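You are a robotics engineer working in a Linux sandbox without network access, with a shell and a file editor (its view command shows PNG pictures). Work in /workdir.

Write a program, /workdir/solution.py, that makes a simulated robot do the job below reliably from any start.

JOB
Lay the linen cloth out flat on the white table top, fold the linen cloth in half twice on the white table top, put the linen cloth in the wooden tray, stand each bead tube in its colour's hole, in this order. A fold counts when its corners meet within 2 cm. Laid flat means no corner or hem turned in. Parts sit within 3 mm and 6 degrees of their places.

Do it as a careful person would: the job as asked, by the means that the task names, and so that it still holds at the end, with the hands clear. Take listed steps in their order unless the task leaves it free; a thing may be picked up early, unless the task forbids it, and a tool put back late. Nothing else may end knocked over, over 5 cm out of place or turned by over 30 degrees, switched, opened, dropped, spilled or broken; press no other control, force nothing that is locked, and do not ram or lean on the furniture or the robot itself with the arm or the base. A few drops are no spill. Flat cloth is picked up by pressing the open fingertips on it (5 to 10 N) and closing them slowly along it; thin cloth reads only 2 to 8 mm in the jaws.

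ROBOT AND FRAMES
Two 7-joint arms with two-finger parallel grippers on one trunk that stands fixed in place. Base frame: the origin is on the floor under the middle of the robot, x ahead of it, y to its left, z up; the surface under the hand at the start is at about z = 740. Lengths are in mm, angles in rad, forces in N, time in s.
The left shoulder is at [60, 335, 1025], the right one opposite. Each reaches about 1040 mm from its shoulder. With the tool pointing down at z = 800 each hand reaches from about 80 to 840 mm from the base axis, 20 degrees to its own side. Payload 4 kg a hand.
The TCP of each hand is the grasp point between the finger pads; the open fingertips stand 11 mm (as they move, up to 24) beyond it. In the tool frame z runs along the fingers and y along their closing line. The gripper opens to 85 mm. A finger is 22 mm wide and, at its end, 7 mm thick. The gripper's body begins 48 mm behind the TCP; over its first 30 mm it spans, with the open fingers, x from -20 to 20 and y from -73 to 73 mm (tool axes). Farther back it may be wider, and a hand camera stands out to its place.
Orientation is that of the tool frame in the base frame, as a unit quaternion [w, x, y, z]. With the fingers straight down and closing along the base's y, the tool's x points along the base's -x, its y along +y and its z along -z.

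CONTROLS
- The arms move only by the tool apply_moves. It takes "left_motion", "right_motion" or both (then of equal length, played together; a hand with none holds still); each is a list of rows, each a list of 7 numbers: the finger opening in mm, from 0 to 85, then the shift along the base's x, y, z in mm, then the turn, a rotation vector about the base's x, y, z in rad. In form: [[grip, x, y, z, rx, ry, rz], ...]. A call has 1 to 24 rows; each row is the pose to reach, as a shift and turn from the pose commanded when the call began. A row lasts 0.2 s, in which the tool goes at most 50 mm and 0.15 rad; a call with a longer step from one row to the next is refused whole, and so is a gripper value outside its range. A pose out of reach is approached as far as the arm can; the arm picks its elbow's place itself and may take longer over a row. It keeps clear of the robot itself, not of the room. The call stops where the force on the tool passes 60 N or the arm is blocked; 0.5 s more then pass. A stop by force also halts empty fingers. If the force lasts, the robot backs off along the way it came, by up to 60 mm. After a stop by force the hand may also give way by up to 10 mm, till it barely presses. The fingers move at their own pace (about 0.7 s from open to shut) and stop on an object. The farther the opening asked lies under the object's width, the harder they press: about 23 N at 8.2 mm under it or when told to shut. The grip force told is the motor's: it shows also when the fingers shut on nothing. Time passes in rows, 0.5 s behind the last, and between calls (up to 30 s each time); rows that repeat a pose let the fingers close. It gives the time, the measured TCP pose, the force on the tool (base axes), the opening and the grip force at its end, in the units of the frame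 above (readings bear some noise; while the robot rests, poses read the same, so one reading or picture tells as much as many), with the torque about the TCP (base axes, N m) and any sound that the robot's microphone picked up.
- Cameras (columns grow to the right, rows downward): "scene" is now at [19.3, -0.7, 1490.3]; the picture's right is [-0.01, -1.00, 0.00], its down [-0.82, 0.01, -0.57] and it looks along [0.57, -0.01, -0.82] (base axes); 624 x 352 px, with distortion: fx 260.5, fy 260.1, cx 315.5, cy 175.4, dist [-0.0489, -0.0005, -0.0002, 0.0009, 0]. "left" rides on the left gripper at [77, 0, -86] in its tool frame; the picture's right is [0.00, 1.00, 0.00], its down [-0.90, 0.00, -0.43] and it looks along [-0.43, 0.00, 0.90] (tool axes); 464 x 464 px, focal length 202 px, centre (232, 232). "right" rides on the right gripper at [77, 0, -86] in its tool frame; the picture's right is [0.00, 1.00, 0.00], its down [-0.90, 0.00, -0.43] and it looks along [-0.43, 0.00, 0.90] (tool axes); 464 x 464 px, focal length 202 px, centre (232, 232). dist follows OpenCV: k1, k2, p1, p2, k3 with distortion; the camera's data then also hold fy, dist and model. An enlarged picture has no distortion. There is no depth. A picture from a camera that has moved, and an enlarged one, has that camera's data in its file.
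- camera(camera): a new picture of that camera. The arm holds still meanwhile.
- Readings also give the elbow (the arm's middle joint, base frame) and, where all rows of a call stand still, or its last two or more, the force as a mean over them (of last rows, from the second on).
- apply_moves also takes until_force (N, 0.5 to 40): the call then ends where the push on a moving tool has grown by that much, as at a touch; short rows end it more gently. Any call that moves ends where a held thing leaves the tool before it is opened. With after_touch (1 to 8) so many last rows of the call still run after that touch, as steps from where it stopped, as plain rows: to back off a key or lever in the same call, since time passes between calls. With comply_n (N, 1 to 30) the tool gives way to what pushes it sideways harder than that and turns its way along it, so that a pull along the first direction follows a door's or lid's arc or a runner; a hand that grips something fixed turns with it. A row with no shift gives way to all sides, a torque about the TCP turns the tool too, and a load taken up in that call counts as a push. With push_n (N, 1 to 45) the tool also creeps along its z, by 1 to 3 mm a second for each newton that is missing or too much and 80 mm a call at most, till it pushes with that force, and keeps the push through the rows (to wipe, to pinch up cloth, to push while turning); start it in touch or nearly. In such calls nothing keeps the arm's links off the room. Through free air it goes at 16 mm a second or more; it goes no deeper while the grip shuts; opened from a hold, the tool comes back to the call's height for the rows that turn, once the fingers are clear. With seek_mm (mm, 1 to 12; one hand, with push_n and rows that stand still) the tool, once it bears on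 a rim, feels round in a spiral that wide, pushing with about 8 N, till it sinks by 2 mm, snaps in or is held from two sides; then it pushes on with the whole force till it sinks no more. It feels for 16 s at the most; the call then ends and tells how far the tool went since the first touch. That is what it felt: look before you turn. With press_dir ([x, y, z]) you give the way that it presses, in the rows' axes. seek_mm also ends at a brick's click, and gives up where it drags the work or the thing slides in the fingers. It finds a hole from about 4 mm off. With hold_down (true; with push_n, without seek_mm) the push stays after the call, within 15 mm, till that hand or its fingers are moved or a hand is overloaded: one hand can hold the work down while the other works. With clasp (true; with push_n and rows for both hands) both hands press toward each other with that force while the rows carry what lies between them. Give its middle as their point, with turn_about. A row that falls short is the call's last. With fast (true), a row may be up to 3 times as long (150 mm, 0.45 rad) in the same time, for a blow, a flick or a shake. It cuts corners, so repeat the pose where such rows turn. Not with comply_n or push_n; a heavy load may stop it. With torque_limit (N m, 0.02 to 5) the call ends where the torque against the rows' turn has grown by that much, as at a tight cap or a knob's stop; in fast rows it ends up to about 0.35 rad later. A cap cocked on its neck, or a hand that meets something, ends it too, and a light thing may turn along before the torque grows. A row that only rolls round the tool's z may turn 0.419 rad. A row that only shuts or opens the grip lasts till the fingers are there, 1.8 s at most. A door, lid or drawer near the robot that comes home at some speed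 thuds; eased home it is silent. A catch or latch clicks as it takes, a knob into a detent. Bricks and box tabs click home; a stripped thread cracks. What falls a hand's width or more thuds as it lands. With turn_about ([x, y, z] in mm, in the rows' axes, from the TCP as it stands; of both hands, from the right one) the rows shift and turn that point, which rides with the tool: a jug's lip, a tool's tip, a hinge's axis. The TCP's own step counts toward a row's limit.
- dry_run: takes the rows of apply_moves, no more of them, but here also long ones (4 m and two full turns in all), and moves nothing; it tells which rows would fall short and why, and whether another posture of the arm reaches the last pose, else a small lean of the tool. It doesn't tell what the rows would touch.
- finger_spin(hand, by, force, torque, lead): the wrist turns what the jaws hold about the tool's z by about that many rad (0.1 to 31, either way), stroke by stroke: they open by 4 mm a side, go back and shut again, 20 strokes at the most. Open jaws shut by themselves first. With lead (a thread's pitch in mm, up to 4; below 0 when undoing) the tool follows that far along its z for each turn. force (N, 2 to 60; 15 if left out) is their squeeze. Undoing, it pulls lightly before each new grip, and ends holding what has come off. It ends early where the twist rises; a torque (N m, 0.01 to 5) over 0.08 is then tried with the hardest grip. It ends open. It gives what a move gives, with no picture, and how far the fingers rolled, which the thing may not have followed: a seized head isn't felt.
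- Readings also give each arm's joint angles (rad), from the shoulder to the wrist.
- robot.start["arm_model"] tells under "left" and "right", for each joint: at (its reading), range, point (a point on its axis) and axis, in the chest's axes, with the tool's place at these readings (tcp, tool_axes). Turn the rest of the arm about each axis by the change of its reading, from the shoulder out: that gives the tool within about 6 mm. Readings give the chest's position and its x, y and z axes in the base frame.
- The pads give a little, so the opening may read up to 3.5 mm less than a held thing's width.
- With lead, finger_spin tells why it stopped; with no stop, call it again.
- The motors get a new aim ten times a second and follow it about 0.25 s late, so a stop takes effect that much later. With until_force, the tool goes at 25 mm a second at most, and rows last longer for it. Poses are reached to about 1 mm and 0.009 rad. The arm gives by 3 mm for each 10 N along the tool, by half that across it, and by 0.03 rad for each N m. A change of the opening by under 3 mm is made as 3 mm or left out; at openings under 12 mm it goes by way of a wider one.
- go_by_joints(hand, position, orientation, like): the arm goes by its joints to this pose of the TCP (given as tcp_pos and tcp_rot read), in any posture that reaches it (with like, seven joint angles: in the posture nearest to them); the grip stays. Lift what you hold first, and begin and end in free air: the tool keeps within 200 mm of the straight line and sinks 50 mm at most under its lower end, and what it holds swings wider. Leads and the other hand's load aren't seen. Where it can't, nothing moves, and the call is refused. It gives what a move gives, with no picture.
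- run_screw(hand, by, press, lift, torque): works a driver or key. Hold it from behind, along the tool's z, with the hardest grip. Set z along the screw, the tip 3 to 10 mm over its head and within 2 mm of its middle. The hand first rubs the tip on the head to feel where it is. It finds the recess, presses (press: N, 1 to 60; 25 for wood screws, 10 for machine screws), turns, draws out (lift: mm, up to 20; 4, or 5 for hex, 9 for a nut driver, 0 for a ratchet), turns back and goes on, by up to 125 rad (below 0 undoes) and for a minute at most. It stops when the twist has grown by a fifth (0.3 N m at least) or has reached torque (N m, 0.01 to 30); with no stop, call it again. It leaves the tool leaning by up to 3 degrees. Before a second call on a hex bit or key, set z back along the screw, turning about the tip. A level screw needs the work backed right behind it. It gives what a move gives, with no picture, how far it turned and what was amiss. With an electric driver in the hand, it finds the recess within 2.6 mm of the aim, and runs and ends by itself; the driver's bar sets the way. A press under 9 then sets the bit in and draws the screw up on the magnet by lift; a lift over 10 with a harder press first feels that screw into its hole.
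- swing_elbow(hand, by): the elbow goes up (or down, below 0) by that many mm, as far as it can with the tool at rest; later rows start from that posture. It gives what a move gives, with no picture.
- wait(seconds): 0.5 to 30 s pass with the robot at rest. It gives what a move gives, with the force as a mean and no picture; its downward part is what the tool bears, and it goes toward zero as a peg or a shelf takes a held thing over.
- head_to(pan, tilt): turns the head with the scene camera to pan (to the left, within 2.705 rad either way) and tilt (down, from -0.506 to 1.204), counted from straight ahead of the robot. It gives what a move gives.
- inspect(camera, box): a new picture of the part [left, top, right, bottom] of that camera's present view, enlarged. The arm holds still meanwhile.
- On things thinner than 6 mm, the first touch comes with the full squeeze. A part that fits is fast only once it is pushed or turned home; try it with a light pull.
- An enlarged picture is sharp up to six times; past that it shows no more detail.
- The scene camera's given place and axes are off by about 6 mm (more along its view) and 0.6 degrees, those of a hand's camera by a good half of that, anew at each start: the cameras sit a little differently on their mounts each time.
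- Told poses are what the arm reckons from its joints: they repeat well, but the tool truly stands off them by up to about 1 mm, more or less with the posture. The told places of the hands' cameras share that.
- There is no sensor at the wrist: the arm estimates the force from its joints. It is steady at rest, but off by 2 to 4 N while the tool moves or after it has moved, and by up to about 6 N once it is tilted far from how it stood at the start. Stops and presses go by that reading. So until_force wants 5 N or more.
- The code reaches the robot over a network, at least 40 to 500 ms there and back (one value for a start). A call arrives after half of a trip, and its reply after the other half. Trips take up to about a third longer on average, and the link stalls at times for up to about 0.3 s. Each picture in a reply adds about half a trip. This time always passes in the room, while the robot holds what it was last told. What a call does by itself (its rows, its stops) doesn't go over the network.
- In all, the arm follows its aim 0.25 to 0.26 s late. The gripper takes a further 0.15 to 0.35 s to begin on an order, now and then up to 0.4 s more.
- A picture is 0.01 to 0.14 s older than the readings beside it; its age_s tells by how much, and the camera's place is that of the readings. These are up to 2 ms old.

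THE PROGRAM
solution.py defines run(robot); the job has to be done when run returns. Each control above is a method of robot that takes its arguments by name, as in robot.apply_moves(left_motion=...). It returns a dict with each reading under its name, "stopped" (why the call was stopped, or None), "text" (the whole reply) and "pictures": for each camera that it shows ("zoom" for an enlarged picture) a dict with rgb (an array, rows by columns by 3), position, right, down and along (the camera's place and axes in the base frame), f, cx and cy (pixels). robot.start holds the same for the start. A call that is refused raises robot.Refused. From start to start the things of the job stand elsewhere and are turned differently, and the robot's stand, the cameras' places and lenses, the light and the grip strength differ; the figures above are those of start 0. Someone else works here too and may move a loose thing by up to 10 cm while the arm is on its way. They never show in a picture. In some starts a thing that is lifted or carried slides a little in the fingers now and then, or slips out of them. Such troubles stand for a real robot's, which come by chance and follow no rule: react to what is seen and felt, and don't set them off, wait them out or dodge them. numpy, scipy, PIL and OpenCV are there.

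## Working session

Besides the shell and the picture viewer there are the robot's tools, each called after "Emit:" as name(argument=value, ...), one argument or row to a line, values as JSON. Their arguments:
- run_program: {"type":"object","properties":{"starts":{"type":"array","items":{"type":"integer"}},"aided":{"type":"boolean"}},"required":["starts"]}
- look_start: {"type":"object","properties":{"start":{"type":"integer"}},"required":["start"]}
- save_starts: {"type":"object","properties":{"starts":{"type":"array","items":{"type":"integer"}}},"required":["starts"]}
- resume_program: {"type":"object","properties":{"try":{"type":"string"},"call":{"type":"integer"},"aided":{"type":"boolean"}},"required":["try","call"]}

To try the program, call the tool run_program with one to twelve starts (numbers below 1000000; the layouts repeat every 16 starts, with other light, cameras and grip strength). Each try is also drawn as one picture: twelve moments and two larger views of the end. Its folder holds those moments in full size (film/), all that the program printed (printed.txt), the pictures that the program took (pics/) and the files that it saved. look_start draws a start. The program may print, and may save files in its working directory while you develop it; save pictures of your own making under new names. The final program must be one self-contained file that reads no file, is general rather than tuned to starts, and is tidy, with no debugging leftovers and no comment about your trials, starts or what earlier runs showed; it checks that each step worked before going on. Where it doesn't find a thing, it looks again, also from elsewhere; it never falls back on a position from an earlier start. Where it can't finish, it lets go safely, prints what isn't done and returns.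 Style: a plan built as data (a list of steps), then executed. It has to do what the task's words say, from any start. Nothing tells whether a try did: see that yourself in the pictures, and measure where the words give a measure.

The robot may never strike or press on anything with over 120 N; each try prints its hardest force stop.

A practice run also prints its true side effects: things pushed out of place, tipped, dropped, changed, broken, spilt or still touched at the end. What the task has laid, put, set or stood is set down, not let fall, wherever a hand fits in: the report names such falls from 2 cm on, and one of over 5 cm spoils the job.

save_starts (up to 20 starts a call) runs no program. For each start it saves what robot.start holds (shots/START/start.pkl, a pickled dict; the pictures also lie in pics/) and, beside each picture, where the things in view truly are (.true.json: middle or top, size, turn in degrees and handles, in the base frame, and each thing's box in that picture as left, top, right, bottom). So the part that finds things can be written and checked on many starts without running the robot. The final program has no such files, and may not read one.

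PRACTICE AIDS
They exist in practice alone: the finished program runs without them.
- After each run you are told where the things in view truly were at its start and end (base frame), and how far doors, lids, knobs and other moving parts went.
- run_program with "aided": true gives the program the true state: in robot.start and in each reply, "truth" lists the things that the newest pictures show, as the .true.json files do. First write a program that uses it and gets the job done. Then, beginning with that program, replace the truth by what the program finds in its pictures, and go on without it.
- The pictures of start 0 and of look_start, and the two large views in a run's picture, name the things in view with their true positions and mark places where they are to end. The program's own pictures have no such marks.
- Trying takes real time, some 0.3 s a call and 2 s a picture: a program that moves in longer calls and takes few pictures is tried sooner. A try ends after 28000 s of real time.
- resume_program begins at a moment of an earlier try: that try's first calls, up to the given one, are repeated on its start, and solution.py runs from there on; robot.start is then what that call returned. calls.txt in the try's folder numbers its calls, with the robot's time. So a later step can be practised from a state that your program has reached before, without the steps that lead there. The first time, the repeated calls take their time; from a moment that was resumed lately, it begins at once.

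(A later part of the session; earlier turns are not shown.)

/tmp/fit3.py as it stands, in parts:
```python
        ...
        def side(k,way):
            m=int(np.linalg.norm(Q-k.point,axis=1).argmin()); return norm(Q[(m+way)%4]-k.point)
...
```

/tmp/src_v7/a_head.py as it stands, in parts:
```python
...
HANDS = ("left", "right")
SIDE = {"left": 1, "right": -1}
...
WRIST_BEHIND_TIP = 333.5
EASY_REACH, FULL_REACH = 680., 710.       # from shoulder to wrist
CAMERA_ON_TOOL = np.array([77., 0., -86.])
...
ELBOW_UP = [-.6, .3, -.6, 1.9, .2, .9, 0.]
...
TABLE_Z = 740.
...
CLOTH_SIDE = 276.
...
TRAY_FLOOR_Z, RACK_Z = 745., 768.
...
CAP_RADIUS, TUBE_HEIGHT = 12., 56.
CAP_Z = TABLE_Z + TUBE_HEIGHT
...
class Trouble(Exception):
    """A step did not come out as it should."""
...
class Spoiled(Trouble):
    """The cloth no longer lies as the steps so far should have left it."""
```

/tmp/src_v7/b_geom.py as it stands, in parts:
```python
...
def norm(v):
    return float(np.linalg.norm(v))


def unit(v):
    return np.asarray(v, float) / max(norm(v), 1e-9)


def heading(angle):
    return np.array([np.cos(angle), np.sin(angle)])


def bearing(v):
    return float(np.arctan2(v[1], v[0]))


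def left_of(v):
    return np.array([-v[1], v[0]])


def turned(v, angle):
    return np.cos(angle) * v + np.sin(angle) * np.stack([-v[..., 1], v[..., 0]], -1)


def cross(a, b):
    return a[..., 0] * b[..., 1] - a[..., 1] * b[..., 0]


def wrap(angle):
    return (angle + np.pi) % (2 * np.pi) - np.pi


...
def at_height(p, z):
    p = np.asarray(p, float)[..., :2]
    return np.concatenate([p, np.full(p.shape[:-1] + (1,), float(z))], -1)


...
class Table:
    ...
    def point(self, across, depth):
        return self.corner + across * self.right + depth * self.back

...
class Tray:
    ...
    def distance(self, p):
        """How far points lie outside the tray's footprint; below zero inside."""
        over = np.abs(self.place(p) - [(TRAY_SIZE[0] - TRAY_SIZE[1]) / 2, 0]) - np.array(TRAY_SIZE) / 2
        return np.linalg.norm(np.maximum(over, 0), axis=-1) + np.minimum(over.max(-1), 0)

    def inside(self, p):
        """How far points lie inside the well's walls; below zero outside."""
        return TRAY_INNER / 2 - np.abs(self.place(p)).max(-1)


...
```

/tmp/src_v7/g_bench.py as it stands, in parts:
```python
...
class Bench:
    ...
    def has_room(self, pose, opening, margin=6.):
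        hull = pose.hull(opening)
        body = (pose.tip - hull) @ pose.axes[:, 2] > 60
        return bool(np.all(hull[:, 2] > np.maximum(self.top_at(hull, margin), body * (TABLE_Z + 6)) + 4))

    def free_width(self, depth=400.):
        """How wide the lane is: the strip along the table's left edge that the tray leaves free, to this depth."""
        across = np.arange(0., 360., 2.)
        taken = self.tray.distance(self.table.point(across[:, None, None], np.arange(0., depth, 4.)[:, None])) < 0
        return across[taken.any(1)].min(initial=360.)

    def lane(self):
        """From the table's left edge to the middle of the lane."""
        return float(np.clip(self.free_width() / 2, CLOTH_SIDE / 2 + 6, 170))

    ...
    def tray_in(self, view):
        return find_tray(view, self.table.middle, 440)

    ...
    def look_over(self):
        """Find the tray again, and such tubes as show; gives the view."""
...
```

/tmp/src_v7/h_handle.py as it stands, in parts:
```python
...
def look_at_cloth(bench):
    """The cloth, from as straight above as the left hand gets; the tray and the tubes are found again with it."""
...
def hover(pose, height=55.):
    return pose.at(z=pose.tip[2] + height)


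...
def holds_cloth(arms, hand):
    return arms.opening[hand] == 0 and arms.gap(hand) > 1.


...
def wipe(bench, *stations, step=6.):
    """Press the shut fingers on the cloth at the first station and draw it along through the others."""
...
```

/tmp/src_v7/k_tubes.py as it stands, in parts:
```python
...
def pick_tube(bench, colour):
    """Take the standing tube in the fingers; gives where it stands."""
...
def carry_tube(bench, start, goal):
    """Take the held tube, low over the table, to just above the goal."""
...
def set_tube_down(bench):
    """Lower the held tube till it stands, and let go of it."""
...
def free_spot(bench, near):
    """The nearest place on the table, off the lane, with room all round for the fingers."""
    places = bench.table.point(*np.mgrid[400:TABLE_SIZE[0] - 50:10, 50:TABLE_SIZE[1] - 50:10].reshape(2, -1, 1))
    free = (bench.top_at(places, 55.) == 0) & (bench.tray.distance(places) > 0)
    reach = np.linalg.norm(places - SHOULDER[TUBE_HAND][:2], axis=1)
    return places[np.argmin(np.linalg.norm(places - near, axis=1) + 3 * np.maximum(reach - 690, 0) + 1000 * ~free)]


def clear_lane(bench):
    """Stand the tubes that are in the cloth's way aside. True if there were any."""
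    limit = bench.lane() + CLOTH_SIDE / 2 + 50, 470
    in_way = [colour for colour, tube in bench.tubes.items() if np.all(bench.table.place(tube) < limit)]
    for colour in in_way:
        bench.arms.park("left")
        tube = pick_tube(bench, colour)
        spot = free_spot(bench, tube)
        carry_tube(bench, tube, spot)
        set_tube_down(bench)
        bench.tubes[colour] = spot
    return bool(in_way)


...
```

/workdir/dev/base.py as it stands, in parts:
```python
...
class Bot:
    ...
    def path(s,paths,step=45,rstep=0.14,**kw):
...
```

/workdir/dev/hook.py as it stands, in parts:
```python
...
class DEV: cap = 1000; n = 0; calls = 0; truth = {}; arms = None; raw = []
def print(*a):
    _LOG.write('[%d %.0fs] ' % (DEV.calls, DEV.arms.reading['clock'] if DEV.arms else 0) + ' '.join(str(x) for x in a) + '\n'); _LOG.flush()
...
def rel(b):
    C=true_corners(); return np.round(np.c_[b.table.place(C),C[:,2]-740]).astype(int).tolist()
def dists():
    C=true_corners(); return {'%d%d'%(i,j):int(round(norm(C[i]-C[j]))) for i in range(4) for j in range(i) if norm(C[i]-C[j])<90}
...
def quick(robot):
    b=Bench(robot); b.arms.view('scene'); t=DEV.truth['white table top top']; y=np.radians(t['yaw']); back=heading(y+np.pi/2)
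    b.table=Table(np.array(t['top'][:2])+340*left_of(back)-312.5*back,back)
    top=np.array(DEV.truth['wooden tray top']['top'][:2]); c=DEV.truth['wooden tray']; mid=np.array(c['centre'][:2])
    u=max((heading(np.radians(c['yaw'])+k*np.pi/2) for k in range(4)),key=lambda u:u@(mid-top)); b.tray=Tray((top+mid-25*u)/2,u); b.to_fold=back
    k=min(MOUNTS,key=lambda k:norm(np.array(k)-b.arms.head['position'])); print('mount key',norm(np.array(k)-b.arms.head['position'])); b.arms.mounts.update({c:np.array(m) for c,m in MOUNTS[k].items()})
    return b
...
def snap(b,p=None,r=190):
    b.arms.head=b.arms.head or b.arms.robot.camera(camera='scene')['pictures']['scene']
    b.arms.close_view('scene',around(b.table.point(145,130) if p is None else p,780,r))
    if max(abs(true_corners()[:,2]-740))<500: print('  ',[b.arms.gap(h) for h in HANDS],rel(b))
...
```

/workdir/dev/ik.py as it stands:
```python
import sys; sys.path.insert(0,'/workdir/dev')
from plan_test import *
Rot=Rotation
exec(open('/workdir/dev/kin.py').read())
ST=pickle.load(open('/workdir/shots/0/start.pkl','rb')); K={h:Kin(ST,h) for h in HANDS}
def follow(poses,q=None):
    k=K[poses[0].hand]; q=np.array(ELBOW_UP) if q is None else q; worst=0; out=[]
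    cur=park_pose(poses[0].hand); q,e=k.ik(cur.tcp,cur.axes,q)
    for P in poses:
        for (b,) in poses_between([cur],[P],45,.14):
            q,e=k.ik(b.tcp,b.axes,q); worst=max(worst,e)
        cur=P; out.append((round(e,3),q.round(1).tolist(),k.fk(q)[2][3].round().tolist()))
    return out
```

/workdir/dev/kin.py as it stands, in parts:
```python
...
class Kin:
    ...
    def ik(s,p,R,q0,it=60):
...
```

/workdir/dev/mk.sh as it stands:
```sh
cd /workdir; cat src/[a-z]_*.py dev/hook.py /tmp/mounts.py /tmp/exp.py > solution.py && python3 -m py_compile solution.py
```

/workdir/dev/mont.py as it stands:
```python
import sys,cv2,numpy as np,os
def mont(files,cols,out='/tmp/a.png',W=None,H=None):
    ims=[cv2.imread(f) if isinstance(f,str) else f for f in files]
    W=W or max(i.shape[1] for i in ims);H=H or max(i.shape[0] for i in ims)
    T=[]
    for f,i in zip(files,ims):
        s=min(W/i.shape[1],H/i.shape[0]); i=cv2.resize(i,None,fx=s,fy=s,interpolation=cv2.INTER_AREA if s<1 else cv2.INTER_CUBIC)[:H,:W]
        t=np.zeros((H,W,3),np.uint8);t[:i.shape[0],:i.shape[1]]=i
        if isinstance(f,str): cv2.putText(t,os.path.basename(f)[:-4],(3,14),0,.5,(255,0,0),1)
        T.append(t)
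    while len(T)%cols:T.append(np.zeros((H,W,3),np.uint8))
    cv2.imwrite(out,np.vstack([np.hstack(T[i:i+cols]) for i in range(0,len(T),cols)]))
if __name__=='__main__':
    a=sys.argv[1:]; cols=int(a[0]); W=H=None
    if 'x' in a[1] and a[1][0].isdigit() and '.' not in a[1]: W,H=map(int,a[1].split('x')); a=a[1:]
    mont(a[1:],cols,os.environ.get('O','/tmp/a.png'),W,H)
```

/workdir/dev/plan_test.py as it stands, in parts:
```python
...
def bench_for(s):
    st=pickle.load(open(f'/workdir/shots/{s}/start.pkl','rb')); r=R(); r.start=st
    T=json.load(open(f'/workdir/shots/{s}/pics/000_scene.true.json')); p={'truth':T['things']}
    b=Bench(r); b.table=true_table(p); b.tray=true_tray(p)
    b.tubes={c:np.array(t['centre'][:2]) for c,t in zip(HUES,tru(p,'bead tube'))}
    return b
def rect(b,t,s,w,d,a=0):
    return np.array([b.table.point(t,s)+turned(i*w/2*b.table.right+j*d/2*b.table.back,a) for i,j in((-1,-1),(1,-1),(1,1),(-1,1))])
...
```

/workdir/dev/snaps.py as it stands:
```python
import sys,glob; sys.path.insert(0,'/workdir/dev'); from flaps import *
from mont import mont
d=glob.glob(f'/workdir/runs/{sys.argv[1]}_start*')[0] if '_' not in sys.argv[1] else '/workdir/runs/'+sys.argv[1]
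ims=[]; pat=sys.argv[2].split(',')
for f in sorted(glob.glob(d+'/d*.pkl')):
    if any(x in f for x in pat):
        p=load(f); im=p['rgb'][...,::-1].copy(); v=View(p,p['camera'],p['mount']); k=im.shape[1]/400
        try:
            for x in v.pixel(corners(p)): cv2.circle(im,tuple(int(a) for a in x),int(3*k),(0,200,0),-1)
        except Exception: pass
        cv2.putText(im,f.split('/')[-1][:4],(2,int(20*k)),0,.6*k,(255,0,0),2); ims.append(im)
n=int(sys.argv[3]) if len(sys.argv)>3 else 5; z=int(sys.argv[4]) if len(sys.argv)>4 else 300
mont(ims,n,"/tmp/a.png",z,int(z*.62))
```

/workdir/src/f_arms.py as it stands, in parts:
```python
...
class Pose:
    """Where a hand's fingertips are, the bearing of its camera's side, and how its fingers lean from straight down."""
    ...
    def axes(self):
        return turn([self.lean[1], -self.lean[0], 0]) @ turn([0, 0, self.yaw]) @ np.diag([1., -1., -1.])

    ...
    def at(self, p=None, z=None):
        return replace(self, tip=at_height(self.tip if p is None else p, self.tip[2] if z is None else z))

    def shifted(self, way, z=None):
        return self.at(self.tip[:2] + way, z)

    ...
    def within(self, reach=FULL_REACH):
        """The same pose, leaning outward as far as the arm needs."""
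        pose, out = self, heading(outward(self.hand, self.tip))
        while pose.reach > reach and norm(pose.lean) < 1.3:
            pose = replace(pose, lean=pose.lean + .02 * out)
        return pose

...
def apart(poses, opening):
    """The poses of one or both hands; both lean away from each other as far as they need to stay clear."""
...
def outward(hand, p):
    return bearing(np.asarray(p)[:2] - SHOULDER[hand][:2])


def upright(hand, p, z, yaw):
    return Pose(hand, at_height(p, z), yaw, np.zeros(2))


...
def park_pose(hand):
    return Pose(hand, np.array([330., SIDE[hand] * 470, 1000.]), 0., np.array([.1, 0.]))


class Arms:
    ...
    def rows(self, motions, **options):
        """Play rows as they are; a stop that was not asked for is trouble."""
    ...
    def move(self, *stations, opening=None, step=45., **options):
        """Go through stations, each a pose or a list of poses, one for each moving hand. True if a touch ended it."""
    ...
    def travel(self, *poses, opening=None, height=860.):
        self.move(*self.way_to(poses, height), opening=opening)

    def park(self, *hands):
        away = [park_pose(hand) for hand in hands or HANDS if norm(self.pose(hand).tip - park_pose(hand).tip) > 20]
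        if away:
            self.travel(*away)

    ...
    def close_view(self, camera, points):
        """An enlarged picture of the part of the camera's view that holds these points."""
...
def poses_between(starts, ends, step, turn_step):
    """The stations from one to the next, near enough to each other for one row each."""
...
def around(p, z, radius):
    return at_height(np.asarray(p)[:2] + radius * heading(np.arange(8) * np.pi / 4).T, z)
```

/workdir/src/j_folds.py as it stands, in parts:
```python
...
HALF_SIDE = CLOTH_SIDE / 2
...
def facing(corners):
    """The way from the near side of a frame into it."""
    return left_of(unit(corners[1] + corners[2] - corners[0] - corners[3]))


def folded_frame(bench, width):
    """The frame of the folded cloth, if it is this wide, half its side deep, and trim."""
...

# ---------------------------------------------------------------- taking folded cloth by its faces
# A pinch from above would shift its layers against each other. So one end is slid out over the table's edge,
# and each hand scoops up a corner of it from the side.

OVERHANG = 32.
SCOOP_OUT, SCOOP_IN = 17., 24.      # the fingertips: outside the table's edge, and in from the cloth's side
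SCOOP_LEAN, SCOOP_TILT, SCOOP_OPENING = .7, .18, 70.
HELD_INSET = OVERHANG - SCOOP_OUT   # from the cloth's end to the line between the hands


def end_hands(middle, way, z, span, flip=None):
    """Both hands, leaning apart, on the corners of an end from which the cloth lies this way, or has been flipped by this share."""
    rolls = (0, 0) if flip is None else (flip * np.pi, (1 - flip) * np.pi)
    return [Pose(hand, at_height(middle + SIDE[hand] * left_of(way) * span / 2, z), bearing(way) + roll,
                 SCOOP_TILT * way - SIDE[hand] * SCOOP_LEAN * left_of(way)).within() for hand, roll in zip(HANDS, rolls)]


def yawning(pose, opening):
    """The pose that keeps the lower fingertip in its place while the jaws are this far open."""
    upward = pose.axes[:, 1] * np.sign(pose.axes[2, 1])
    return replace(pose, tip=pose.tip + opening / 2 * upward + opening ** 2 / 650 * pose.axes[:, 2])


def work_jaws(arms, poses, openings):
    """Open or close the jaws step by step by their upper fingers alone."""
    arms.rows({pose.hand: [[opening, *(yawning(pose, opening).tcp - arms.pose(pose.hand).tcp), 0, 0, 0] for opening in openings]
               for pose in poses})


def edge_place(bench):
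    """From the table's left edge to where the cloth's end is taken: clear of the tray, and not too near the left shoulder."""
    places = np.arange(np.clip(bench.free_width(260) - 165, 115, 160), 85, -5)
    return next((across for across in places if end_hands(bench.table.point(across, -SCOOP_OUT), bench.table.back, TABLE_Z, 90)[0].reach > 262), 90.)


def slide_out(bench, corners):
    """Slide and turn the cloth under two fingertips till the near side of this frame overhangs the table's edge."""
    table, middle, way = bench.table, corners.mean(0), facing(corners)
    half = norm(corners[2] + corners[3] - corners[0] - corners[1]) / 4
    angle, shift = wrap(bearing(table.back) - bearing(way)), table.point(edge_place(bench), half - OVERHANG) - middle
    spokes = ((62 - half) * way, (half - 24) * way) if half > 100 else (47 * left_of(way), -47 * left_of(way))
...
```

```bash
cd /workdir; python3 - <<'E'
p='src/j_folds.py'; s=open(p).read()
head=s[:s.index('# ---------------------------------------------------------------- taking folded cloth by its faces')]
new='''# ---------------------------------------------------------------- taking folded cloth by its faces
# A pinch from above would shift its layers against each other. So one end is slid out over the table's edge,
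# and each hand scoops up a corner of it from the side. The cloth's own corners are always at the right hand.

OVERHANG = 32.
SCOOP_OUT = 17.                     # the fingertips: outside the table's edge,
SCOOP_IN = np.array([26., -22.])    # and in from the cloth's left and right sides
SCOOP_LEAN, SCOOP_TILT, SCOOP_OPENING = .7, .18, 70.
SCOOP_DRAW = 9.                     # how far the closing jaws draw the cloth toward the robot
HELD_WIDTH = 33.                    # of the cloth in the right hand's jaws
LEAST_REACH = 262.


def end_hands(middle, way, z, span, flip=None):
    """Both hands, leaning apart, on the corners of an end from which the cloth lies this way.

    With flip, from 0 to 1, the hands are rolled so that they turn that end over.
    """
    rolls = (0, 0) if flip is None else (flip * np.pi, (1 - flip) * np.pi)
    return [Pose(hand, at_height(middle + SIDE[hand] * left_of(way) * span / 2, z), bearing(way) + roll,
                 SCOOP_TILT * way - SIDE[hand] * SCOOP_LEAN * left_of(way)).within() for hand, roll in zip(HANDS, rolls)]


def yawning(pose, opening):
    """The pose that keeps the lower fingertip in its place while the jaws are this far open."""
    inward = pose.axes[:, 1] * np.sign(pose.axes[2, 1])
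    return replace(pose, tip=pose.tip + opening / 2 * inward + opening ** 2 / 650 * pose.axes[:, 2])


def work_jaws(arms, poses, openings):
    """Open or close the jaws step by step by their upper fingers alone."""
    arms.rows({pose.hand: [[opening, *(yawning(pose, opening).tcp - arms.pose(pose.hand).tcp), 0, 0, 0] for opening in openings]
               for pose in poses})


def let_end_go(arms, poses):
    """Open the jaws a little, and draw the lower fingers out from under the cloth."""
    work_jaws(arms, poses, [12, 22, 22, 22])
    out = [unit((pose.tip - other.tip)[:2]) for pose, other in zip(poses, poses[::-1])]
    arms.move(*([yawning(pose, 22).shifted(aside * way, pose.tip[2] + up) for pose, way in zip(poses, out)]
                for aside, up in ((14, 7), (32, 22), (45, 80))), step=12)


def edge_place(bench):
    """From the table's left edge to where the cloth's end is taken: clear of the tray, and not too near the left shoulder."""
    table = bench.table
    places = np.arange(np.clip(bench.free_width(280) - 165, 115, 160), 85, -5)
    return next((across for across in places
                 if end_hands(table.point(across, -SCOOP_OUT), table.back, TABLE_Z, 90)[0].reach > LEAST_REACH), 90.)


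def slide_out(bench, corners):
    """Slide and turn the cloth under two fingertips till the near side of this frame overhangs the table's edge."""
    table, middle, way = bench.table, corners.mean(0), facing(corners)
    half = norm(corners[2] + corners[3] - corners[0] - corners[1]) / 4
    angle, shift = wrap(bearing(table.back) - bearing(way)), table.point(edge_place(bench), half - OVERHANG) - middle
    spokes = ((62 - half) * way, (half - 24) * way) if half > 100 else (44 * (way + left_of(way)), -20 * way - 44 * left_of(way))
    shares, paths = np.linspace(0, 1, 3 + int(6 * abs(angle))), []
    print("  slide %.2f" % angle, table.place(middle), table.place(middle + shift))  #D
    for hand, spoke in zip(HANDS, spokes):
        places = [middle + share ** (.6 if half > 100 else 1.3) * shift + turned(spoke * (1 + .02 * share), share * angle) for share in shares]
        options = ([upright(hand, p, TABLE_Z, outward(hand, places[0]) + twist + share * angle).within(700) for p, share in zip(places, shares)]
                   for twist in sorted(np.arange(-2.2, 2.3, .2), key=lambda twist: abs(twist + angle / 2)))
        paths.append(next((path for path in options if all(bench.has_room(pose, 0) and abs(pose.twist) < 2.4 for pose in path)), None))
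    if None in paths:
        raise Trouble("there is no room to slide the cloth")
    wipe(bench, *(apart(list(poses), 0) for poses in zip(*paths)), step=10.)
    bench.to_fold = turned(bench.to_fold, angle)


def bring_end_out(bench, width, side):
    """Have this side of the folded cloth overhang the table's edge; gives the frame's places on the table."""
    for _ in range(4):
        corners = np.roll(folded_frame(bench, width), -side, 0)
        places = bench.table.place(corners)
        print("  end", places.round().tolist(), rel(bench))  #D
        if np.abs(places[:2, 1] + OVERHANG - 2).max() < 8 and abs(places[:2, 0].mean() - edge_place(bench)) < 20:
            return places
        slide_out(bench, corners)
    raise Trouble("the cloth's end does not overhang the table's edge")


def scoop_end(bench, places, flip=None):
    """Take the overhanging end in both hands; gives the place across the table of their middle, and their span."""
    arms, table = bench.arms, bench.table
    tips = places[:2, 0] + SCOOP_IN
    poses = end_hands(table.point(tips.mean(), -SCOOP_OUT), table.back, TABLE_Z - 3, np.ptp(tips), flip)
    beside = [pose.shifted(-32 * SIDE[pose.hand] * table.right, TABLE_Z - 44) for pose in poses]
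    arms.travel(*(yawning(hover(pose, 100), SCOOP_OPENING) for pose in beside), opening=SCOOP_OPENING)
    bench.cloth = None
    for pose, start in zip(poses[::-1], beside[::-1]):
        arms.move(*(yawning(station, SCOOP_OPENING) for station in (start, pose.at(z=start.tip[2]), pose)), step=16)
        work_jaws(arms, [pose], [56, 42, 28, 14, 0, 0, 0])
    snap(bench, table.point(edge_place(bench), 0), 130)  #D
    if not all(holds_cloth(arms, hand) for hand in HANDS):
        let_end_go(arms, poses)
        raise Trouble("the fingers did not get the cloth's end")
    return tips.mean(), np.ptp(tips)


# ---------------------------------------------------------------- the second fold
# One half of the doubled cloth stays where it lies, while the hands turn the other over onto it.

FLAP_ARC = ((0., 0, 0., 0), (.03, 22, .12, 0), (.12, 55, .35, 10), (.31, 85, .5, 14), (.51, 95, .5, 14), (.74, 72, .62, 12),
            (.89, 40, .8, 5), (.97, 20, .95, 0), (1., 11, 1., 0))       # share of the way, height, flip, and slack between the hands


def fold_in_half_again(bench):
    arms, table = bench.arms, bench.table
    places = bring_end_out(bench, CLOTH_SIDE, 3)
    across, span = scoop_end(bench, places, 0.)
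    depths = places[:2, 1] + places[:1:-1, 1] + SCOOP_OUT - 2 * SCOOP_DRAW
    skew = np.clip((depths[1] - depths[0]) / HALF_SIDE, -.08, .08)
    start, goal = table.point(across, -SCOOP_OUT), table.point(places[2, 0] - HELD_WIDTH - span / 2, depths[1] - skew * HALF_SIDE / 2)
    arc = [end_hands(start + share * (goal - start), turned(table.back, share * skew), TABLE_Z + height, span - slack, flip)
           for share, height, flip, slack in FLAP_ARC]
    try:
        arms.move(*arc[1:], step=18)
    except Trouble:
        passed = np.argmin([norm(poses[0].tip - arms.pose("left").tip) for poses in arc])
        arms.move(*arc[passed::-1], step=18)
        let_end_go(arms, arc[0])
        raise
    snap(bench)  #D
    let_end_go(arms, arc[-1])
    bench.to_fold = -table.back
    folded_frame(bench, HALF_SIDE)


# ---------------------------------------------------------------- putting the cloth in the tray

CARRY_HEIGHT = TABLE_Z + 190
TRAY_LAY = ((62, 150), (56, 112), (13, 72), (-27, 34), (-46, 13))       # along the well, and above its floor


def tray_stations(tray, way, span):
    middle = tray.middle + (HALF_SIDE / 2 - HELD_WIDTH - span / 2) * -left_of(way)
    return [end_hands(middle + along * way, way, TRAY_FLOOR_Z + height, span) for along, height in TRAY_LAY]


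def way_into_tray(bench, span):
    """The way along the well in which the hands lay the cloth most easily."""
    def strain(way):
        poses = sum(tray_stations(bench.tray, way, span), [])
        return abs(bearing(way)) + 2 * any(pose.reach < LEAST_REACH for pose in poses) + 2 * any(norm(pose.lean) < SCOOP_LEAN - .1 for pose in poses)
    return min(heading(bearing(bench.tray.to_rack) + np.arange(4) * np.pi / 2).T, key=strain)


def clear_tray(bench):
    """Stand the tubes aside that are in the way of the hands at the tray."""
    poses = tray_stations(bench.tray, way_into_tray(bench, 90), 90)[-1]
    hull = np.vstack([yawning(pose, 22).hull(22) for pose in poses])
    low = hull[hull[:, 2] < CAP_Z + 12, :2]
    stand_aside(bench, [colour for colour, tube in bench.tubes.items() if np.linalg.norm(low - tube, axis=1).min() < CAP_RADIUS + 14])


def put_in_tray(bench):
    arms, table = bench.arms, bench.table
    clear_tray(bench)
    across, span = scoop_end(bench, bring_end_out(bench, HALF_SIDE, 3))
    place, was = table.point(across, -SCOOP_OUT), table.back
    stations = [end_hands(place, was, z, span) for z in (TABLE_Z + 30, CARRY_HEIGHT - 30)]
    for _ in range(3):
        way = way_into_tray(bench, span)
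        goal, swing = bench.tray.middle + TRAY_LAY[0][0] * way, wrap(bearing(way) - bearing(was))
        arms.move(*stations, *(end_hands(place + share * (goal - place), turned(was, share * swing), CARRY_HEIGHT, span)
                               for share in np.linspace(.2, 1, 5)), step=30)
        place, was, stations = goal, way, []
        tray = bench.tray_in(arms.close_view("scene", around(bench.tray.middle, RACK_Z, 260)))
        print("  aloft", dists(), tray and tray.middle - bench.tray.middle)  #D
        if tray is None or norm(tray.rack - bench.tray.rack) + norm(tray.middle - bench.tray.middle) < 16:
            break
        bench.tray = tray
    stations = tray_stations(bench.tray, way_into_tray(bench, span), span)
    arms.move(*stations, step=16)
    snap(bench, bench.tray.middle)  #D
    let_end_go(arms, stations[-1])
    cloth = look_at_cloth(bench)
    print("  in tray", bench.tray.inside(cloth.outline).min(), cloth.area / HALF_SIDE ** 2, (cloth.middle - bench.tray.middle) @ np.c_[way, left_of(way)], dists(), DEV.truth['linen cloth']['top_z'])  #D
    if bench.tray.inside(cloth.outline).min() < -25:
        raise Spoiled("the cloth does not lie in the tray")


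'''
open(p,'w').write(head+new)
p='src/k_tubes.py'; s=open(p).read()
s=s.replace('''def clear_lane(bench):
    """Stand the tubes that are in the cloth's way aside. True if there were any."""
    limit = bench.lane() + CLOTH_SIDE / 2 + 50, 470
    in_way = [colour for colour, tube in bench.tubes.items() if np.all(bench.table.place(tube) < limit)]
    for colour in in_way:
        bench.arms.park("left")
        tube = pick_tube(bench, colour)
        spot = free_spot(bench, tube)
        carry_tube(bench, tube, spot)
        set_tube_down(bench)
        bench.tubes[colour] = spot
    return bool(in_way)
''','''def stand_aside(bench, colours):
    for colour in colours:
        bench.arms.park("left")
        tube = pick_tube(bench, colour)
        spot = free_spot(bench, tube)
        carry_tube(bench, tube, spot)
        set_tube_down(bench)
        bench.tubes[colour] = spot


def clear_lane(bench):
    """Stand the tubes that are in the cloth's way aside. True if there were any."""
    limit = bench.lane() + CLOTH_SIDE / 2 + 50, 470
    in_way = [colour for colour, tube in bench.tubes.items() if np.all(bench.table.place(tube) < limit)]
    stand_aside(bench, in_way)
    return bool(in_way)
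''')
s=s.replace("(bench.tray.distance(places) > 0)\n","(bench.tray.distance(places) > 105)\n")
open(p,'w').write(s)
E
cat > /tmp/t16.py <<'E'
import sys; sys.path.insert(0,'/workdir/dev')
from ik import *
import load as L
def walk(poses):
    k=K[poses[0].hand]; q=np.array(ELBOW_UP); cur=park_pose(poses[0].hand); q,e=k.ik(cur.tcp,cur.axes,q); out=[]
    for P in poses:
        for (b,) in poses_between([cur],[P],45,.14): q,e=k.ik(b.tcp,b.axes,q)
        cur=P; out.append((e,q))
    return out
def rep(st):
    o=[walk([x[i] for x in st]) for i in (0,1)]
    return ' '.join('%s e%.2f q7 %.1f..%.1f'%(HANDS[i][0],max(x[0] for x in o[i]),min(x[1][6] for x in o[i]),max(x[1][6] for x in o[i])) for i in (0,1))
for s in range(16):
    b=bench_for(s); T=b.table; a=edge_place(b); moved=[]
    for c,t in list(b.tubes.items()):
        if np.all(b.table.place(t)<(b.lane()+188,470)): del b.tubes[c]; b.tubes[c]=free_spot(b,t); moved.append((T.place(t).round().tolist(),T.place(b.tubes[c]).round().tolist()))
    got=[]; L.stand_aside=lambda b,c: got.extend(c); clear_tray(b)
    way=way_into_tray(b,90)
    arc=[end_hands(T.point(a-10*sh,-17+235*sh),T.back,740+h,90-sl,f) for sh,h,f,sl in FLAP_ARC]
    W=[]; L.wipe=lambda b,*st,**k: W.append(st); b.to_fold=T.back
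    slide_out(b,np.roll(rect(b,b.lane(),112,278,138),-3,0)); slide_out(b,np.roll(rect(b,a,170,138,138),-1,0))
    print(s,a,'moved',moved,got,[T.place(free_spot(b,b.tubes[c])).round().tolist() for c in got],'way %.2f'%bearing(way),'room',[''.join(str(int(b.has_room(yawning(x[i],22) if k==8 else x[i],22*(k==8),2.))) for k,x in enumerate(arc)) for i in (0,1)],rep(arc),'|',rep(W[0]),'|',rep(W[1]),'lean',[round(max(norm(x[i].lean) for x in W[1]),2) for i in (0,1)],'reach',[round(max(x[i].reach for x in W[1])) for i in (0,1)])
E
python3 /tmp/t16.py
```

```text
  slide 1.57 [170. 112.] [160. 107.]
  slide -1.57 [160. 170.] [160.  37.]
0 160.0 moved [] [] [] way -0.47 room ['111111111', '111111111'] l e0.00 q7 -2.1..0.9 r e0.00 q7 -2.0..0.2 | l e0.00 q7 -1.0..0.6 r e0.00 q7 -1.0..0.5 | l e0.00 q7 -0.9..0.5 r e0.00 q7 -1.2..0.6 lean [0.12, 0.5] reach [692, 688]
  slide 1.57 [159. 112.] [153. 107.]
  slide -1.57 [153. 170.] [153.  37.]
1 153.0 moved [([316.0, 292.0], [490.0, 370.0])] [] [] way 0.28 room ['111111111', '111111111'] l e0.00 q7 -2.0..1.1 r e0.00 q7 0.4..2.0 | l e0.00 q7 -1.2..0.2 r e0.00 q7 -1.2..0.5 | l e0.00 q7 -1.1..0.1 r e0.00 q7 -1.4..0.7 lean [0.15, 0.18] reach [417, 705]
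  slide 1.57 [154. 112.] [143. 107.]
  slide -1.57 [143. 170.] [143.  37.]
2 143.0 moved [] [] [] way -0.66 room ['111111111', '111111111'] l e0.00 q7 -2.0..1.1 r e0.00 q7 -2.1..0.6 | l e0.00 q7 -0.9..0.6 r e0.00 q7 -1.0..0.4 | l e0.00 q7 -0.9..0.5 r e0.00 q7 -1.2..0.4 lean [0.0, 0.66] reach [693, 700]
  slide 1.57 [146. 112.] [160. 107.]
  slide -1.57 [160. 170.] [160.  37.]
3 160.0 moved [] [] [] way 0.54 room ['111111111', '111111111'] l e0.00 q7 -2.1..0.8 r e0.00 q7 0.4..2.1 | l e0.00 q7 -1.2..0.2 r e0.00 q7 -1.1..0.5 | l e0.00 q7 -1.1..0.2 r e0.00 q7 -1.3..0.7 lean [0.18, 0.19] reach [474, 712]
  slide 1.57 [153. 112.] [141. 107.]
  slide -1.57 [141. 170.] [141.  37.]
4 141.0 moved [] [] [] way -0.26 room ['111111111', '111111111'] l e0.00 q7 -2.0..1.1 r e0.00 q7 0.4..2.0 | l e0.00 q7 -1.1..0.2 r e0.00 q7 -1.2..0.5 | l e0.00 q7 -1.1..0.1 r e0.00 q7 -1.4..0.7 lean [0.15, 0.19] reach [417, 706]
  slide 1.57 [161. 112.] [160. 107.]
  slide -1.57 [160. 170.] [160.  37.]
5 160.0 moved [] [] [] way -0.70 room ['111111111', '111111111'] l e0.00 q7 -2.1..0.9 r e0.00 q7 -2.0..0.2 | l e0.00 q7 -1.0..0.6 r e0.00 q7 -1.0..0.5 | l e0.00 q7 -0.9..0.5 r e0.00 q7 -1.2..0.6 lean [0.12, 0.5] reach [692, 688]
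  slide 1.57 [170. 112.] [160. 107.]
  slide -1.57 [160. 170.] [160.  37.]
6 160.0 moved [] [] [] way 0.05 room ['111111111', '111111111'] l e0.00 q7 -2.1..0.9 r e0.00 q7 0.2..2.0 | l e0.00 q7 -1.1..0.2 r e0.00 q7 -1.1..0.4 | l e0.00 q7 -1.1..0.2 r e0.00 q7 -1.3..0.6 lean [0.15, 0.23] reach [467, 703]
  slide 1.57 [149. 112.] [133. 107.]
  slide -1.57 [133. 170.] [133.  37.]
7 133.0 moved [] [] [] way -0.56 room ['111110101', '111111111'] l e0.00 q7 -2.0..1.1 r e0.00 q7 0.3..1.9 | l e0.00 q7 -1.1..0.2 r e0.00 q7 -1.2..0.5 | l e0.00 q7 -1.1..0.1 r e0.00 q7 -1.4..0.6 lean [0.15, 0.19] reach [417, 703]
  slide 1.57 [145. 112.] [125. 107.]
  slide -1.57 [125. 170.] [125.  37.]
8 125.0 moved [] [] [] way -0.40 room ['111110100', '111111111'] l e0.00 q7 -2.1..1.0 r e0.00 q7 -0.1..1.6 | l e0.00 q7 -1.0..0.3 r e0.00 q7 -1.1..0.4 | l e0.00 q7 -1.0..0.2 r e0.00 q7 -1.2..0.7 lean [0.15, 0.41] reach [470, 704]
  slide 1.57 [163. 112.] [160. 107.]
  slide -1.57 [160. 170.] [160.  37.]
9 160.0 moved [] [] [] way 0.03 room ['111111111', '111111111'] l e0.00 q7 -2.2..0.8 r e0.00 q7 0.1..1.9 | l e0.00 q7 -1.2..0.3 r e0.00 q7 -1.1..0.5 | l e0.00 q7 -1.0..0.3 r e0.00 q7 -1.2..0.7 lean [0.12, 0.31] reach [519, 709]
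  slide 1.57 [150. 112.] [135. 107.]
  slide -1.57 [135. 170.] [135.  37.]
10 135.0 moved [] [] [] way -0.26 room ['111111101', '111111111'] l e0.00 q7 -2.0..1.1 r e0.00 q7 0.3..2.0 | l e0.00 q7 -1.1..0.2 r e0.00 q7 -1.2..0.5 | l e0.00 q7 -1.1..0.1 r e0.00 q7 -1.4..0.6 lean [0.15, 0.19] reach [417, 702]
  slide 1.57 [170. 112.] [110. 107.]
  slide -1.57 [110. 170.] [110.  37.]
11 110.0 moved [] [] [] way 0.24 room ['111110000', '111111111'] l e0.00 q7 -2.0..1.1 r e0.00 q7 0.4..2.1 | l e0.00 q7 -1.1..0.2 r e0.00 q7 -1.2..0.4 | l e0.00 q7 -1.1..0.1 r e0.00 q7 -1.4..0.7 lean [0.18, 0.18] reach [419, 708]
  slide 1.57 [170. 112.] [ 90. 107.]
  slide -1.57 [ 90. 170.] [90. 37.]
12 90.0 moved [] [] [] way 0.05 room ['111110000', '111111111'] l e0.00 q7 -2.0..1.0 r e0.00 q7 0.6..2.2 | l e0.00 q7 -1.1..0.1 r e0.00 q7 -1.2..0.4 | l e0.00 q7 -1.1..0.2 r e0.00 q7 -1.4..0.7 lean [0.18, 0.18] reach [425, 710]
  slide 1.57 [170. 112.] [160. 107.]
  slide -1.57 [160. 170.] [160.  37.]
13 160.0 moved [([318.0, 257.0], [400.0, 330.0])] [] [] way -0.91 room ['111111111', '111111111'] l e0.00 q7 -2.0..1.0 r e0.00 q7 -2.1..0.5 | l e0.00 q7 -0.9..0.6 r e0.00 q7 -1.0..0.5 | l e0.00 q7 -0.9..0.5 r e0.00 q7 -1.2..0.4 lean [0.03, 0.62] reach [681, 700]
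  slide 1.57 [153. 112.] [ 90. 107.]
  slide -1.57 [ 90. 170.] [90. 37.]
14 90.0 moved [] [] [] way 0.09 room ['111110000', '111111111'] l e0.00 q7 -2.0..1.0 r e0.00 q7 0.6..2.2 | l e0.00 q7 -1.1..0.1 r e0.00 q7 -1.2..0.4 | l e0.00 q7 -1.1..0.2 r e0.00 q7 -1.4..0.7 lean [0.18, 0.18] reach [425, 710]
  slide 1.57 [146. 112.] [127. 107.]
  slide -1.57 [127. 170.] [127.  37.]
15 127.0 moved [] [] [] way -0.23 room ['111110100', '111111111'] l e0.00 q7 -2.1..1.0 r e0.00 q7 -0.1..1.6 | l e0.00 q7 -1.0..0.3 r e0.00 q7 -1.1..0.4 | l e0.00 q7 -1.0..0.2 r e0.00 q7 -1.2..0.6 lean [0.15, 0.41] reach [470, 702]
```

```bash
cd /workdir; python3 - <<'E'
p='src/a_head.py'; s=open(p).read()
s=s.replace("EASY_REACH, FULL_REACH = 680., 710.       # from shoulder to wrist","LEAST_REACH, EASY_REACH, FULL_REACH = 260., 680., 710.       # from shoulder to wrist")
open(p,'w').write(s)
p='src/f_arms.py'; s=open(p).read()
s=s.replace('''        """The same pose, leaning outward as far as the arm needs."""
        pose, out = self, heading(outward(self.hand, self.tip))
        while pose.reach > reach and norm(pose.lean) < 1.3:
            pose = replace(pose, lean=pose.lean + .02 * out)
        return pose''','''        """The same pose, leaning outward or inward as far as the arm needs."""
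        pose, out = self, heading(outward(self.hand, self.tip))
        while not LEAST_REACH < pose.reach < reach and norm(pose.lean) < 1.3:
            pose = replace(pose, lean=pose.lean + np.copysign(.02, pose.reach - LEAST_REACH) * out)
        return pose''')
open(p,'w').write(s)
p='src/j_folds.py'; s=open(p).read()
s=s.replace("LEAST_REACH = 262.\n","")
a=s.index('def edge_place'); b=s.index('def slide_out')
s=s[:a]+'''def edge_place(bench):
    """From the table's left edge to where the cloth's end is taken."""
    return float(np.clip(bench.free_width(280) - 125, 130, 165))


'''+s[b:]
s=s.replace('''def bring_end_out(bench, width, side):
    """Have this side of the folded cloth overhang the table's edge; gives the frame's places on the table."""''','''def bring_end_out(bench, width):
    """Have the end to the left of the cloth's last fold overhang the table's edge; gives the frame's places on the table."""''')
s=s.replace("np.roll(folded_frame(bench, width), -side, 0)","np.roll(folded_frame(bench, width), 1, 0)")
s=s.replace("bring_end_out(bench, CLOTH_SIDE, 3)","bring_end_out(bench, CLOTH_SIDE)").replace("bring_end_out(bench, HALF_SIDE, 3)","bring_end_out(bench, HALF_SIDE)")
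s=s.replace('''        poses = sum(tray_stations(bench.tray, way, span), [])
        return abs(bearing(way)) + 2 * any(pose.reach < LEAST_REACH for pose in poses) + 2 * any(norm(pose.lean) < SCOOP_LEAN - .1 for pose in poses)''','''        leans = [(pose.lean @ way, abs(cross(way, pose.lean))) for poses in tray_stations(bench.tray, way, span) for pose in poses]
        return abs(bearing(way)) + 3 * np.linalg.norm(np.array(leans) - (SCOOP_TILT, SCOOP_LEAN), axis=1).max()''')
open(p,'w').write(s)
E
sed -i 's/slide_out(b,np.roll(rect(b,b.lane(),112,278,138),-3,0)); slide_out(b,np.roll(rect(b,a,170,138,138),-1,0))//; s/,.|.,rep(W\[0\]).*$/,"scoop lean",[(round(p.lean@T.back,2),round(p.lean@T.right,2)) for p in arc[0]+arc[-1]],"tray",[(round(p.lean@way,2),round(p.lean@left_of(way),2)) for p in tray_stations(b.tray,way,90)[-1]])/' /tmp/t16.py; python3 /tmp/t16.py | sed 's/np.float64//g'
cat > /tmp/exp.py <<'E'
def exp(robot):
    b=quick(robot); b.look_over(); fold_in_half_again(b); put_in_tray(b)
E
sh dev/mk.sh
```

```text
0 165.0 moved [] [] [] way -0.47 room ['111111111', '111111111'] l e0.00 q7 -2.1..0.9 r e0.00 q7 -2.0..0.2 scoop lean [((0.19), (0.69)), ((0.18), (-0.7)), ((0.59), (0.42)), ((0.18), (-0.7))] tray [((0.18), (-0.7)), ((0.18), (0.7))]
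1 165.0 moved [([316.0, 292.0], [490.0, 370.0])] [] [] way 0.28 room ['111111111', '111111111'] l e0.00 q7 -2.0..1.1 r e0.00 q7 0.5..2.1 scoop lean [((0.18), (0.7)), ((0.18), (-0.7)), ((0.18), (0.7)), ((0.18), (-0.7))] tray [((0.18), (-0.7)), ((0.18), (0.7))]
2 165.0 moved [] [] [] way -0.66 room ['111111111', '111111111'] l e0.00 q7 -2.0..1.0 r e0.00 q7 -2.1..0.4 scoop lean [((0.24), (0.62)), ((0.18), (-0.7)), ((0.58), (0.37)), ((0.18), (-0.7))] tray [((0.18), (-0.7)), ((0.18), (0.7))]
3 165.0 moved [] [] [] way 0.54 room ['111111111', '111111111'] l e0.00 q7 -2.1..0.8 r e0.00 q7 0.4..2.2 scoop lean [((0.18), (0.7)), ((0.18), (-0.7)), ((0.18), (0.7)), ((0.18), (-0.7))] tray [((0.18), (-0.7)), ((0.2), (0.69))]
4 165.0 moved [] [] [] way -0.26 room ['111111111', '111111111'] l e0.00 q7 -2.0..1.1 r e0.00 q7 0.5..2.1 scoop lean [((0.18), (0.7)), ((0.18), (-0.7)), ((0.18), (0.7)), ((0.18), (-0.7))] tray [((0.18), (-0.7)), ((0.18), (0.7))]
5 165.0 moved [] [] [] way 0.87 room ['111111111', '111111111'] l e0.00 q7 -2.1..0.9 r e0.00 q7 -2.0..0.2 scoop lean [((0.19), (0.69)), ((0.18), (-0.7)), ((0.59), (0.42)), ((0.18), (-0.7))] tray [((0.18), (-0.7)), ((0.37), (0.55))]
6 165.0 moved [] [] [] way 0.05 room ['111111111', '111111111'] l e0.00 q7 -2.1..0.9 r e0.00 q7 0.3..2.0 scoop lean [((0.18), (0.7)), ((0.18), (-0.7)), ((0.18), (0.7)), ((0.18), (-0.7))] tray [((0.18), (-0.7)), ((0.18), (0.7))]
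7 165.0 moved [] [] [] way -0.56 room ['111111111', '111111111'] l e0.00 q7 -2.0..1.1 r e0.00 q7 0.5..2.1 scoop lean [((0.18), (0.7)), ((0.18), (-0.7)), ((0.18), (0.7)), ((0.18), (-0.7))] tray [((0.18), (-0.7)), ((0.18), (0.7))]
8 165.0 moved [] [] [] way -0.40 room ['111111111', '111111111'] l e0.00 q7 -2.1..1.0 r e0.00 q7 0.1..1.8 scoop lean [((0.18), (0.7)), ((0.18), (-0.7)), ((0.18), (0.7)), ((0.18), (-0.7))] tray [((0.18), (-0.7)), ((0.18), (0.7))]
9 165.0 moved [] [] [] way 0.03 room ['111111111', '111111111'] l e0.00 q7 -2.2..0.8 r e0.00 q7 0.1..1.9 scoop lean [((0.18), (0.7)), ((0.18), (-0.7)), ((0.18), (0.7)), ((0.18), (-0.7))] tray [((0.18), (-0.7)), ((0.18), (0.7))]
10 165.0 moved [] [] [] way -0.26 room ['111111111', '111111111'] l e0.00 q7 -2.0..1.1 r e0.00 q7 0.5..2.1 scoop lean [((0.18), (0.7)), ((0.18), (-0.7)), ((0.18), (0.7)), ((0.18), (-0.7))] tray [((0.18), (-0.7)), ((0.18), (0.7))]
11 165.0 moved [] [] [] way 0.24 room ['111111111', '111111111'] l e0.00 q7 -2.0..0.7 r e0.00 q7 0.6..2.3 scoop lean [((0.09), (0.66)), ((0.18), (-0.7)), ((0.18), (0.7)), ((0.18), (-0.7))] tray [((0.18), (-0.7)), ((0.18), (0.7))]
12 165.0 moved [] [] [] way 0.05 room ['111111111', '111111111'] l e0.00 q7 -2.0..0.5 r e0.00 q7 0.8..2.5 scoop lean [((0.06), (0.62)), ((0.18), (-0.7)), ((0.18), (0.7)), ((0.18), (-0.7))] tray [((0.18), (-0.7)), ((0.18), (0.7))]
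13 165.0 moved [([318.0, 257.0], [400.0, 330.0])] [] [] way -0.91 room ['111111111', '111111111'] l e0.00 q7 -2.0..1.0 r e0.00 q7 -2.1..0.4 scoop lean [((0.24), (0.62)), ((0.18), (-0.7)), ((0.58), (0.37)), ((0.18), (-0.7))] tray [((0.18), (-0.7)), ((0.18), (0.7))]
14 165.0 moved [] [] [] way 0.09 room ['111111111', '111111111'] l e0.00 q7 -2.0..0.5 r e0.00 q7 0.8..2.5 scoop lean [((0.06), (0.62)), ((0.18), (-0.7)), ((0.18), (0.7)), ((0.18), (-0.7))] tray [((0.18), (-0.7)), ((0.18), (0.7))]
15 165.0 moved [] [] [] way -0.23 room ['111111111', '111111111'] l e0.00 q7 -2.1..1.0 r e0.00 q7 0.1..1.8 scoop lean [((0.18), (0.7)), ((0.18), (-0.7)), ((0.18), (0.7)), ((0.18), (-0.7))] tray [((0.18), (-0.7)), ((0.18), (0.7))]
```

```bash
cd /workdir; sed -i 's/^OVERHANG = 32./OVERHANG = 34./; s/^SCOOP_OUT = 17\. /SCOOP_OUT = 19. /; s/table.right, TABLE_Z - 44)/table.right, TABLE_Z - 42)/' src/j_folds.py; sh dev/mk.sh; grep -n "^OVERHANG\|^SCOOP" solution.py
```

```text
1487:OVERHANG = 34.
1488:SCOOP_OUT = 19.                     # the fingertips: outside the table's edge,
1489:SCOOP_IN = np.array([26., -22.])    # and in from the cloth's left and right sides
1490:SCOOP_LEAN, SCOOP_TILT, SCOOP_OPENING = .7, .18, 70.
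1491:SCOOP_DRAW = 9.                     # how far the closing jaws draw the cloth toward the robot
```

Emit:
resume_program(
  try="045_start19",
  call=99,
  aided=true,
)

```text
start 19: the program ran to its end; ended at 332 s after 28 calls; force stops 0; side effects: none; picture: runs/065_start19/film.png
truly, at the start (base frame, mm): linen cloth middle [661.0, 131.0, 759.0], its own corners [[594.0, 188.0, 759.0], [635.0, 125.0, 741.0], [608.0, 78.0, 741.0], [745.0, 173.0, 741.0]], 23% lying open; white table top top [723.0, -27.0, 740.0], turned -90.0 degrees; wooden tray top [730.0, -102.0, 745.0], turned 121.0 degrees; wooden tray middle [708.0, -115.0, 754.0], turned 121.0 degrees; bead tube middle [702.0, -291.0, 768.0], turned 14.0 degrees; bead tube middle [521.0, -319.0, 768.0], turned 145.0 degrees; bead tube middle [752.0, -297.0, 768.0], turned 27.0 degrees; bead tube middle [510.0, -213.0, 768.0], turned 26.0 degrees; cone holder middle [563.0, 418.0, 774.0], turned -90.0 degrees
truly, at the end (base frame, mm): linen cloth middle [504.0, 145.0, 739.0], its own corners [[386.0, 78.0, 709.0], [634.0, 83.0, 752.0], [644.0, 84.0, 744.0], [394.0, 80.0, 711.0]], 47% lying open; white table top top [723.0, -27.0, 740.0], turned -90.0 degrees; wooden tray top [730.0, -102.0, 745.0], turned 121.0 degrees; wooden tray middle [708.0, -115.0, 754.0], turned 121.0 degrees; bead tube middle [702.0, -291.0, 768.0], turned 14.0 degrees; bead tube middle [521.0, -319.0, 768.0], turned 145.0 degrees; bead tube middle [752.0, -297.0, 768.0], turned 27.0 degrees; bead tube middle [510.0, -213.0, 768.0], turned 26.0 degrees; cone holder middle [563.0, 418.0, 774.0], turned -90.0 degrees; tension disc middle [627.0, 418.0, 762.0], turned -90.0 degrees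; tension disc middle [561.0, 498.0, 762.0], turned -90.0 degrees; tension weight middle [679.0, 418.0, 759.0], turned -90.0 degrees; violet cord cone middle [743.0, 418.0, 813.0], turned -90.0 degrees; spooler parts board middle [655.0, 458.0, 757.0], turned -90.0 degrees
```

```bash
cd /workdir; cat runs/065_start19/log.txt; python3 dev/snaps.py 065_start19 snap,look_at,put_in 4 400
```

```text
[1 251s] mount key 0.0
[6 260s] STATE area 0.5 open 0.5  [[5, 44, 2], [276, 46, 12], [286, 48, 3], [10, 44, 1]]
[6 260s]   frame [282.3 137.1 280.  136.1] fill 0.99 split 0 {'21': 14, '30': 5}
[6 260s]   end [[6.0, 179.0], [4.0, 43.0], [286.0, 45.0], [286.0, 182.0]] [[5, 44, 2], [276, 46, 12], [286, 48, 3], [10, 44, 1]]
[6 260s]   slide 1.58 [145.5 112.1] [165.  106.6]
[14 286s] STATE area 0.48 open 0.49  [[230, -30, -13], [233, 238, 12], [231, 248, 4], [230, -24, -11]]
[14 286s]   frame [278.2 137.  271.9 138.3] fill 0.96 split 0 {'21': 13, '30': 5}
[14 286s]   end [[95.0, -23.0], [233.0, -30.0], [234.0, 248.0], [97.0, 249.0]] [[230, -30, -13], [233, 238, 12], [231, 248, 4], [230, -24, -11]]
[14 286s]   slide 0.03 [164.8 110.7] [165.  103.5]
[21 308s] STATE area 0.46 open 0.49  [[234, -26, -20], [229, 234, 12], [227, 244, 4], [233, -22, -18]]
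[21 308s]   frame [268.1 137.4 261.  137.5] fill 0.95 split 0 {'21': 12, '30': 5}
[21 308s]   end [[99.0, -21.0], [236.0, -23.0], [230.0, 245.0], [93.0, 240.0]] [[234, -26, -20], [229, 234, 12], [227, 244, 4], [233, -22, -18]]
[21 308s]   slide -0.01 [164.5 110. ] [165.   98.3]
[28 331s] STATE area 0.43 open 0.47  [[235, -24, -31], [230, 224, 12], [229, 234, 4], [233, -16, -29]]
[28 331s]   frame [255.  137.5 240.  138.2] fill 0.96 split 0 {'21': 13, '30': 8}
[28 331s] Traceback (most recent call last):
  File "solution.py", line 1962, in run
    try: (globals().get('exp') or _run)(robot)
         ~~~~~~~~~~~~~~~~~~~~~~~~~~~~~~^^^^^^^
  File "solution.py", line 1967, in exp
    b=quick(robot); b.look_over(); fold_in_half_again(b); put_in_tray(b)
                                   ~~~~~~~~~~~~~~~~~~^^^
  File "solution.py", line 1588, in fold_in_half_again
    places = bring_end_out(bench, CLOTH_SIDE)
  File "solution.py", line 1552, in bring_end_out
    corners = np.roll(folded_frame(bench, width), 1, 0)
                      ~~~~~~~~~~~~^^^^^^^^^^^^^^
  File "solution.py", line 1405, in folded_frame
    raise Spoiled("the fold is not trim")
<run_path>.Spoiled: the fold is not trim
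```

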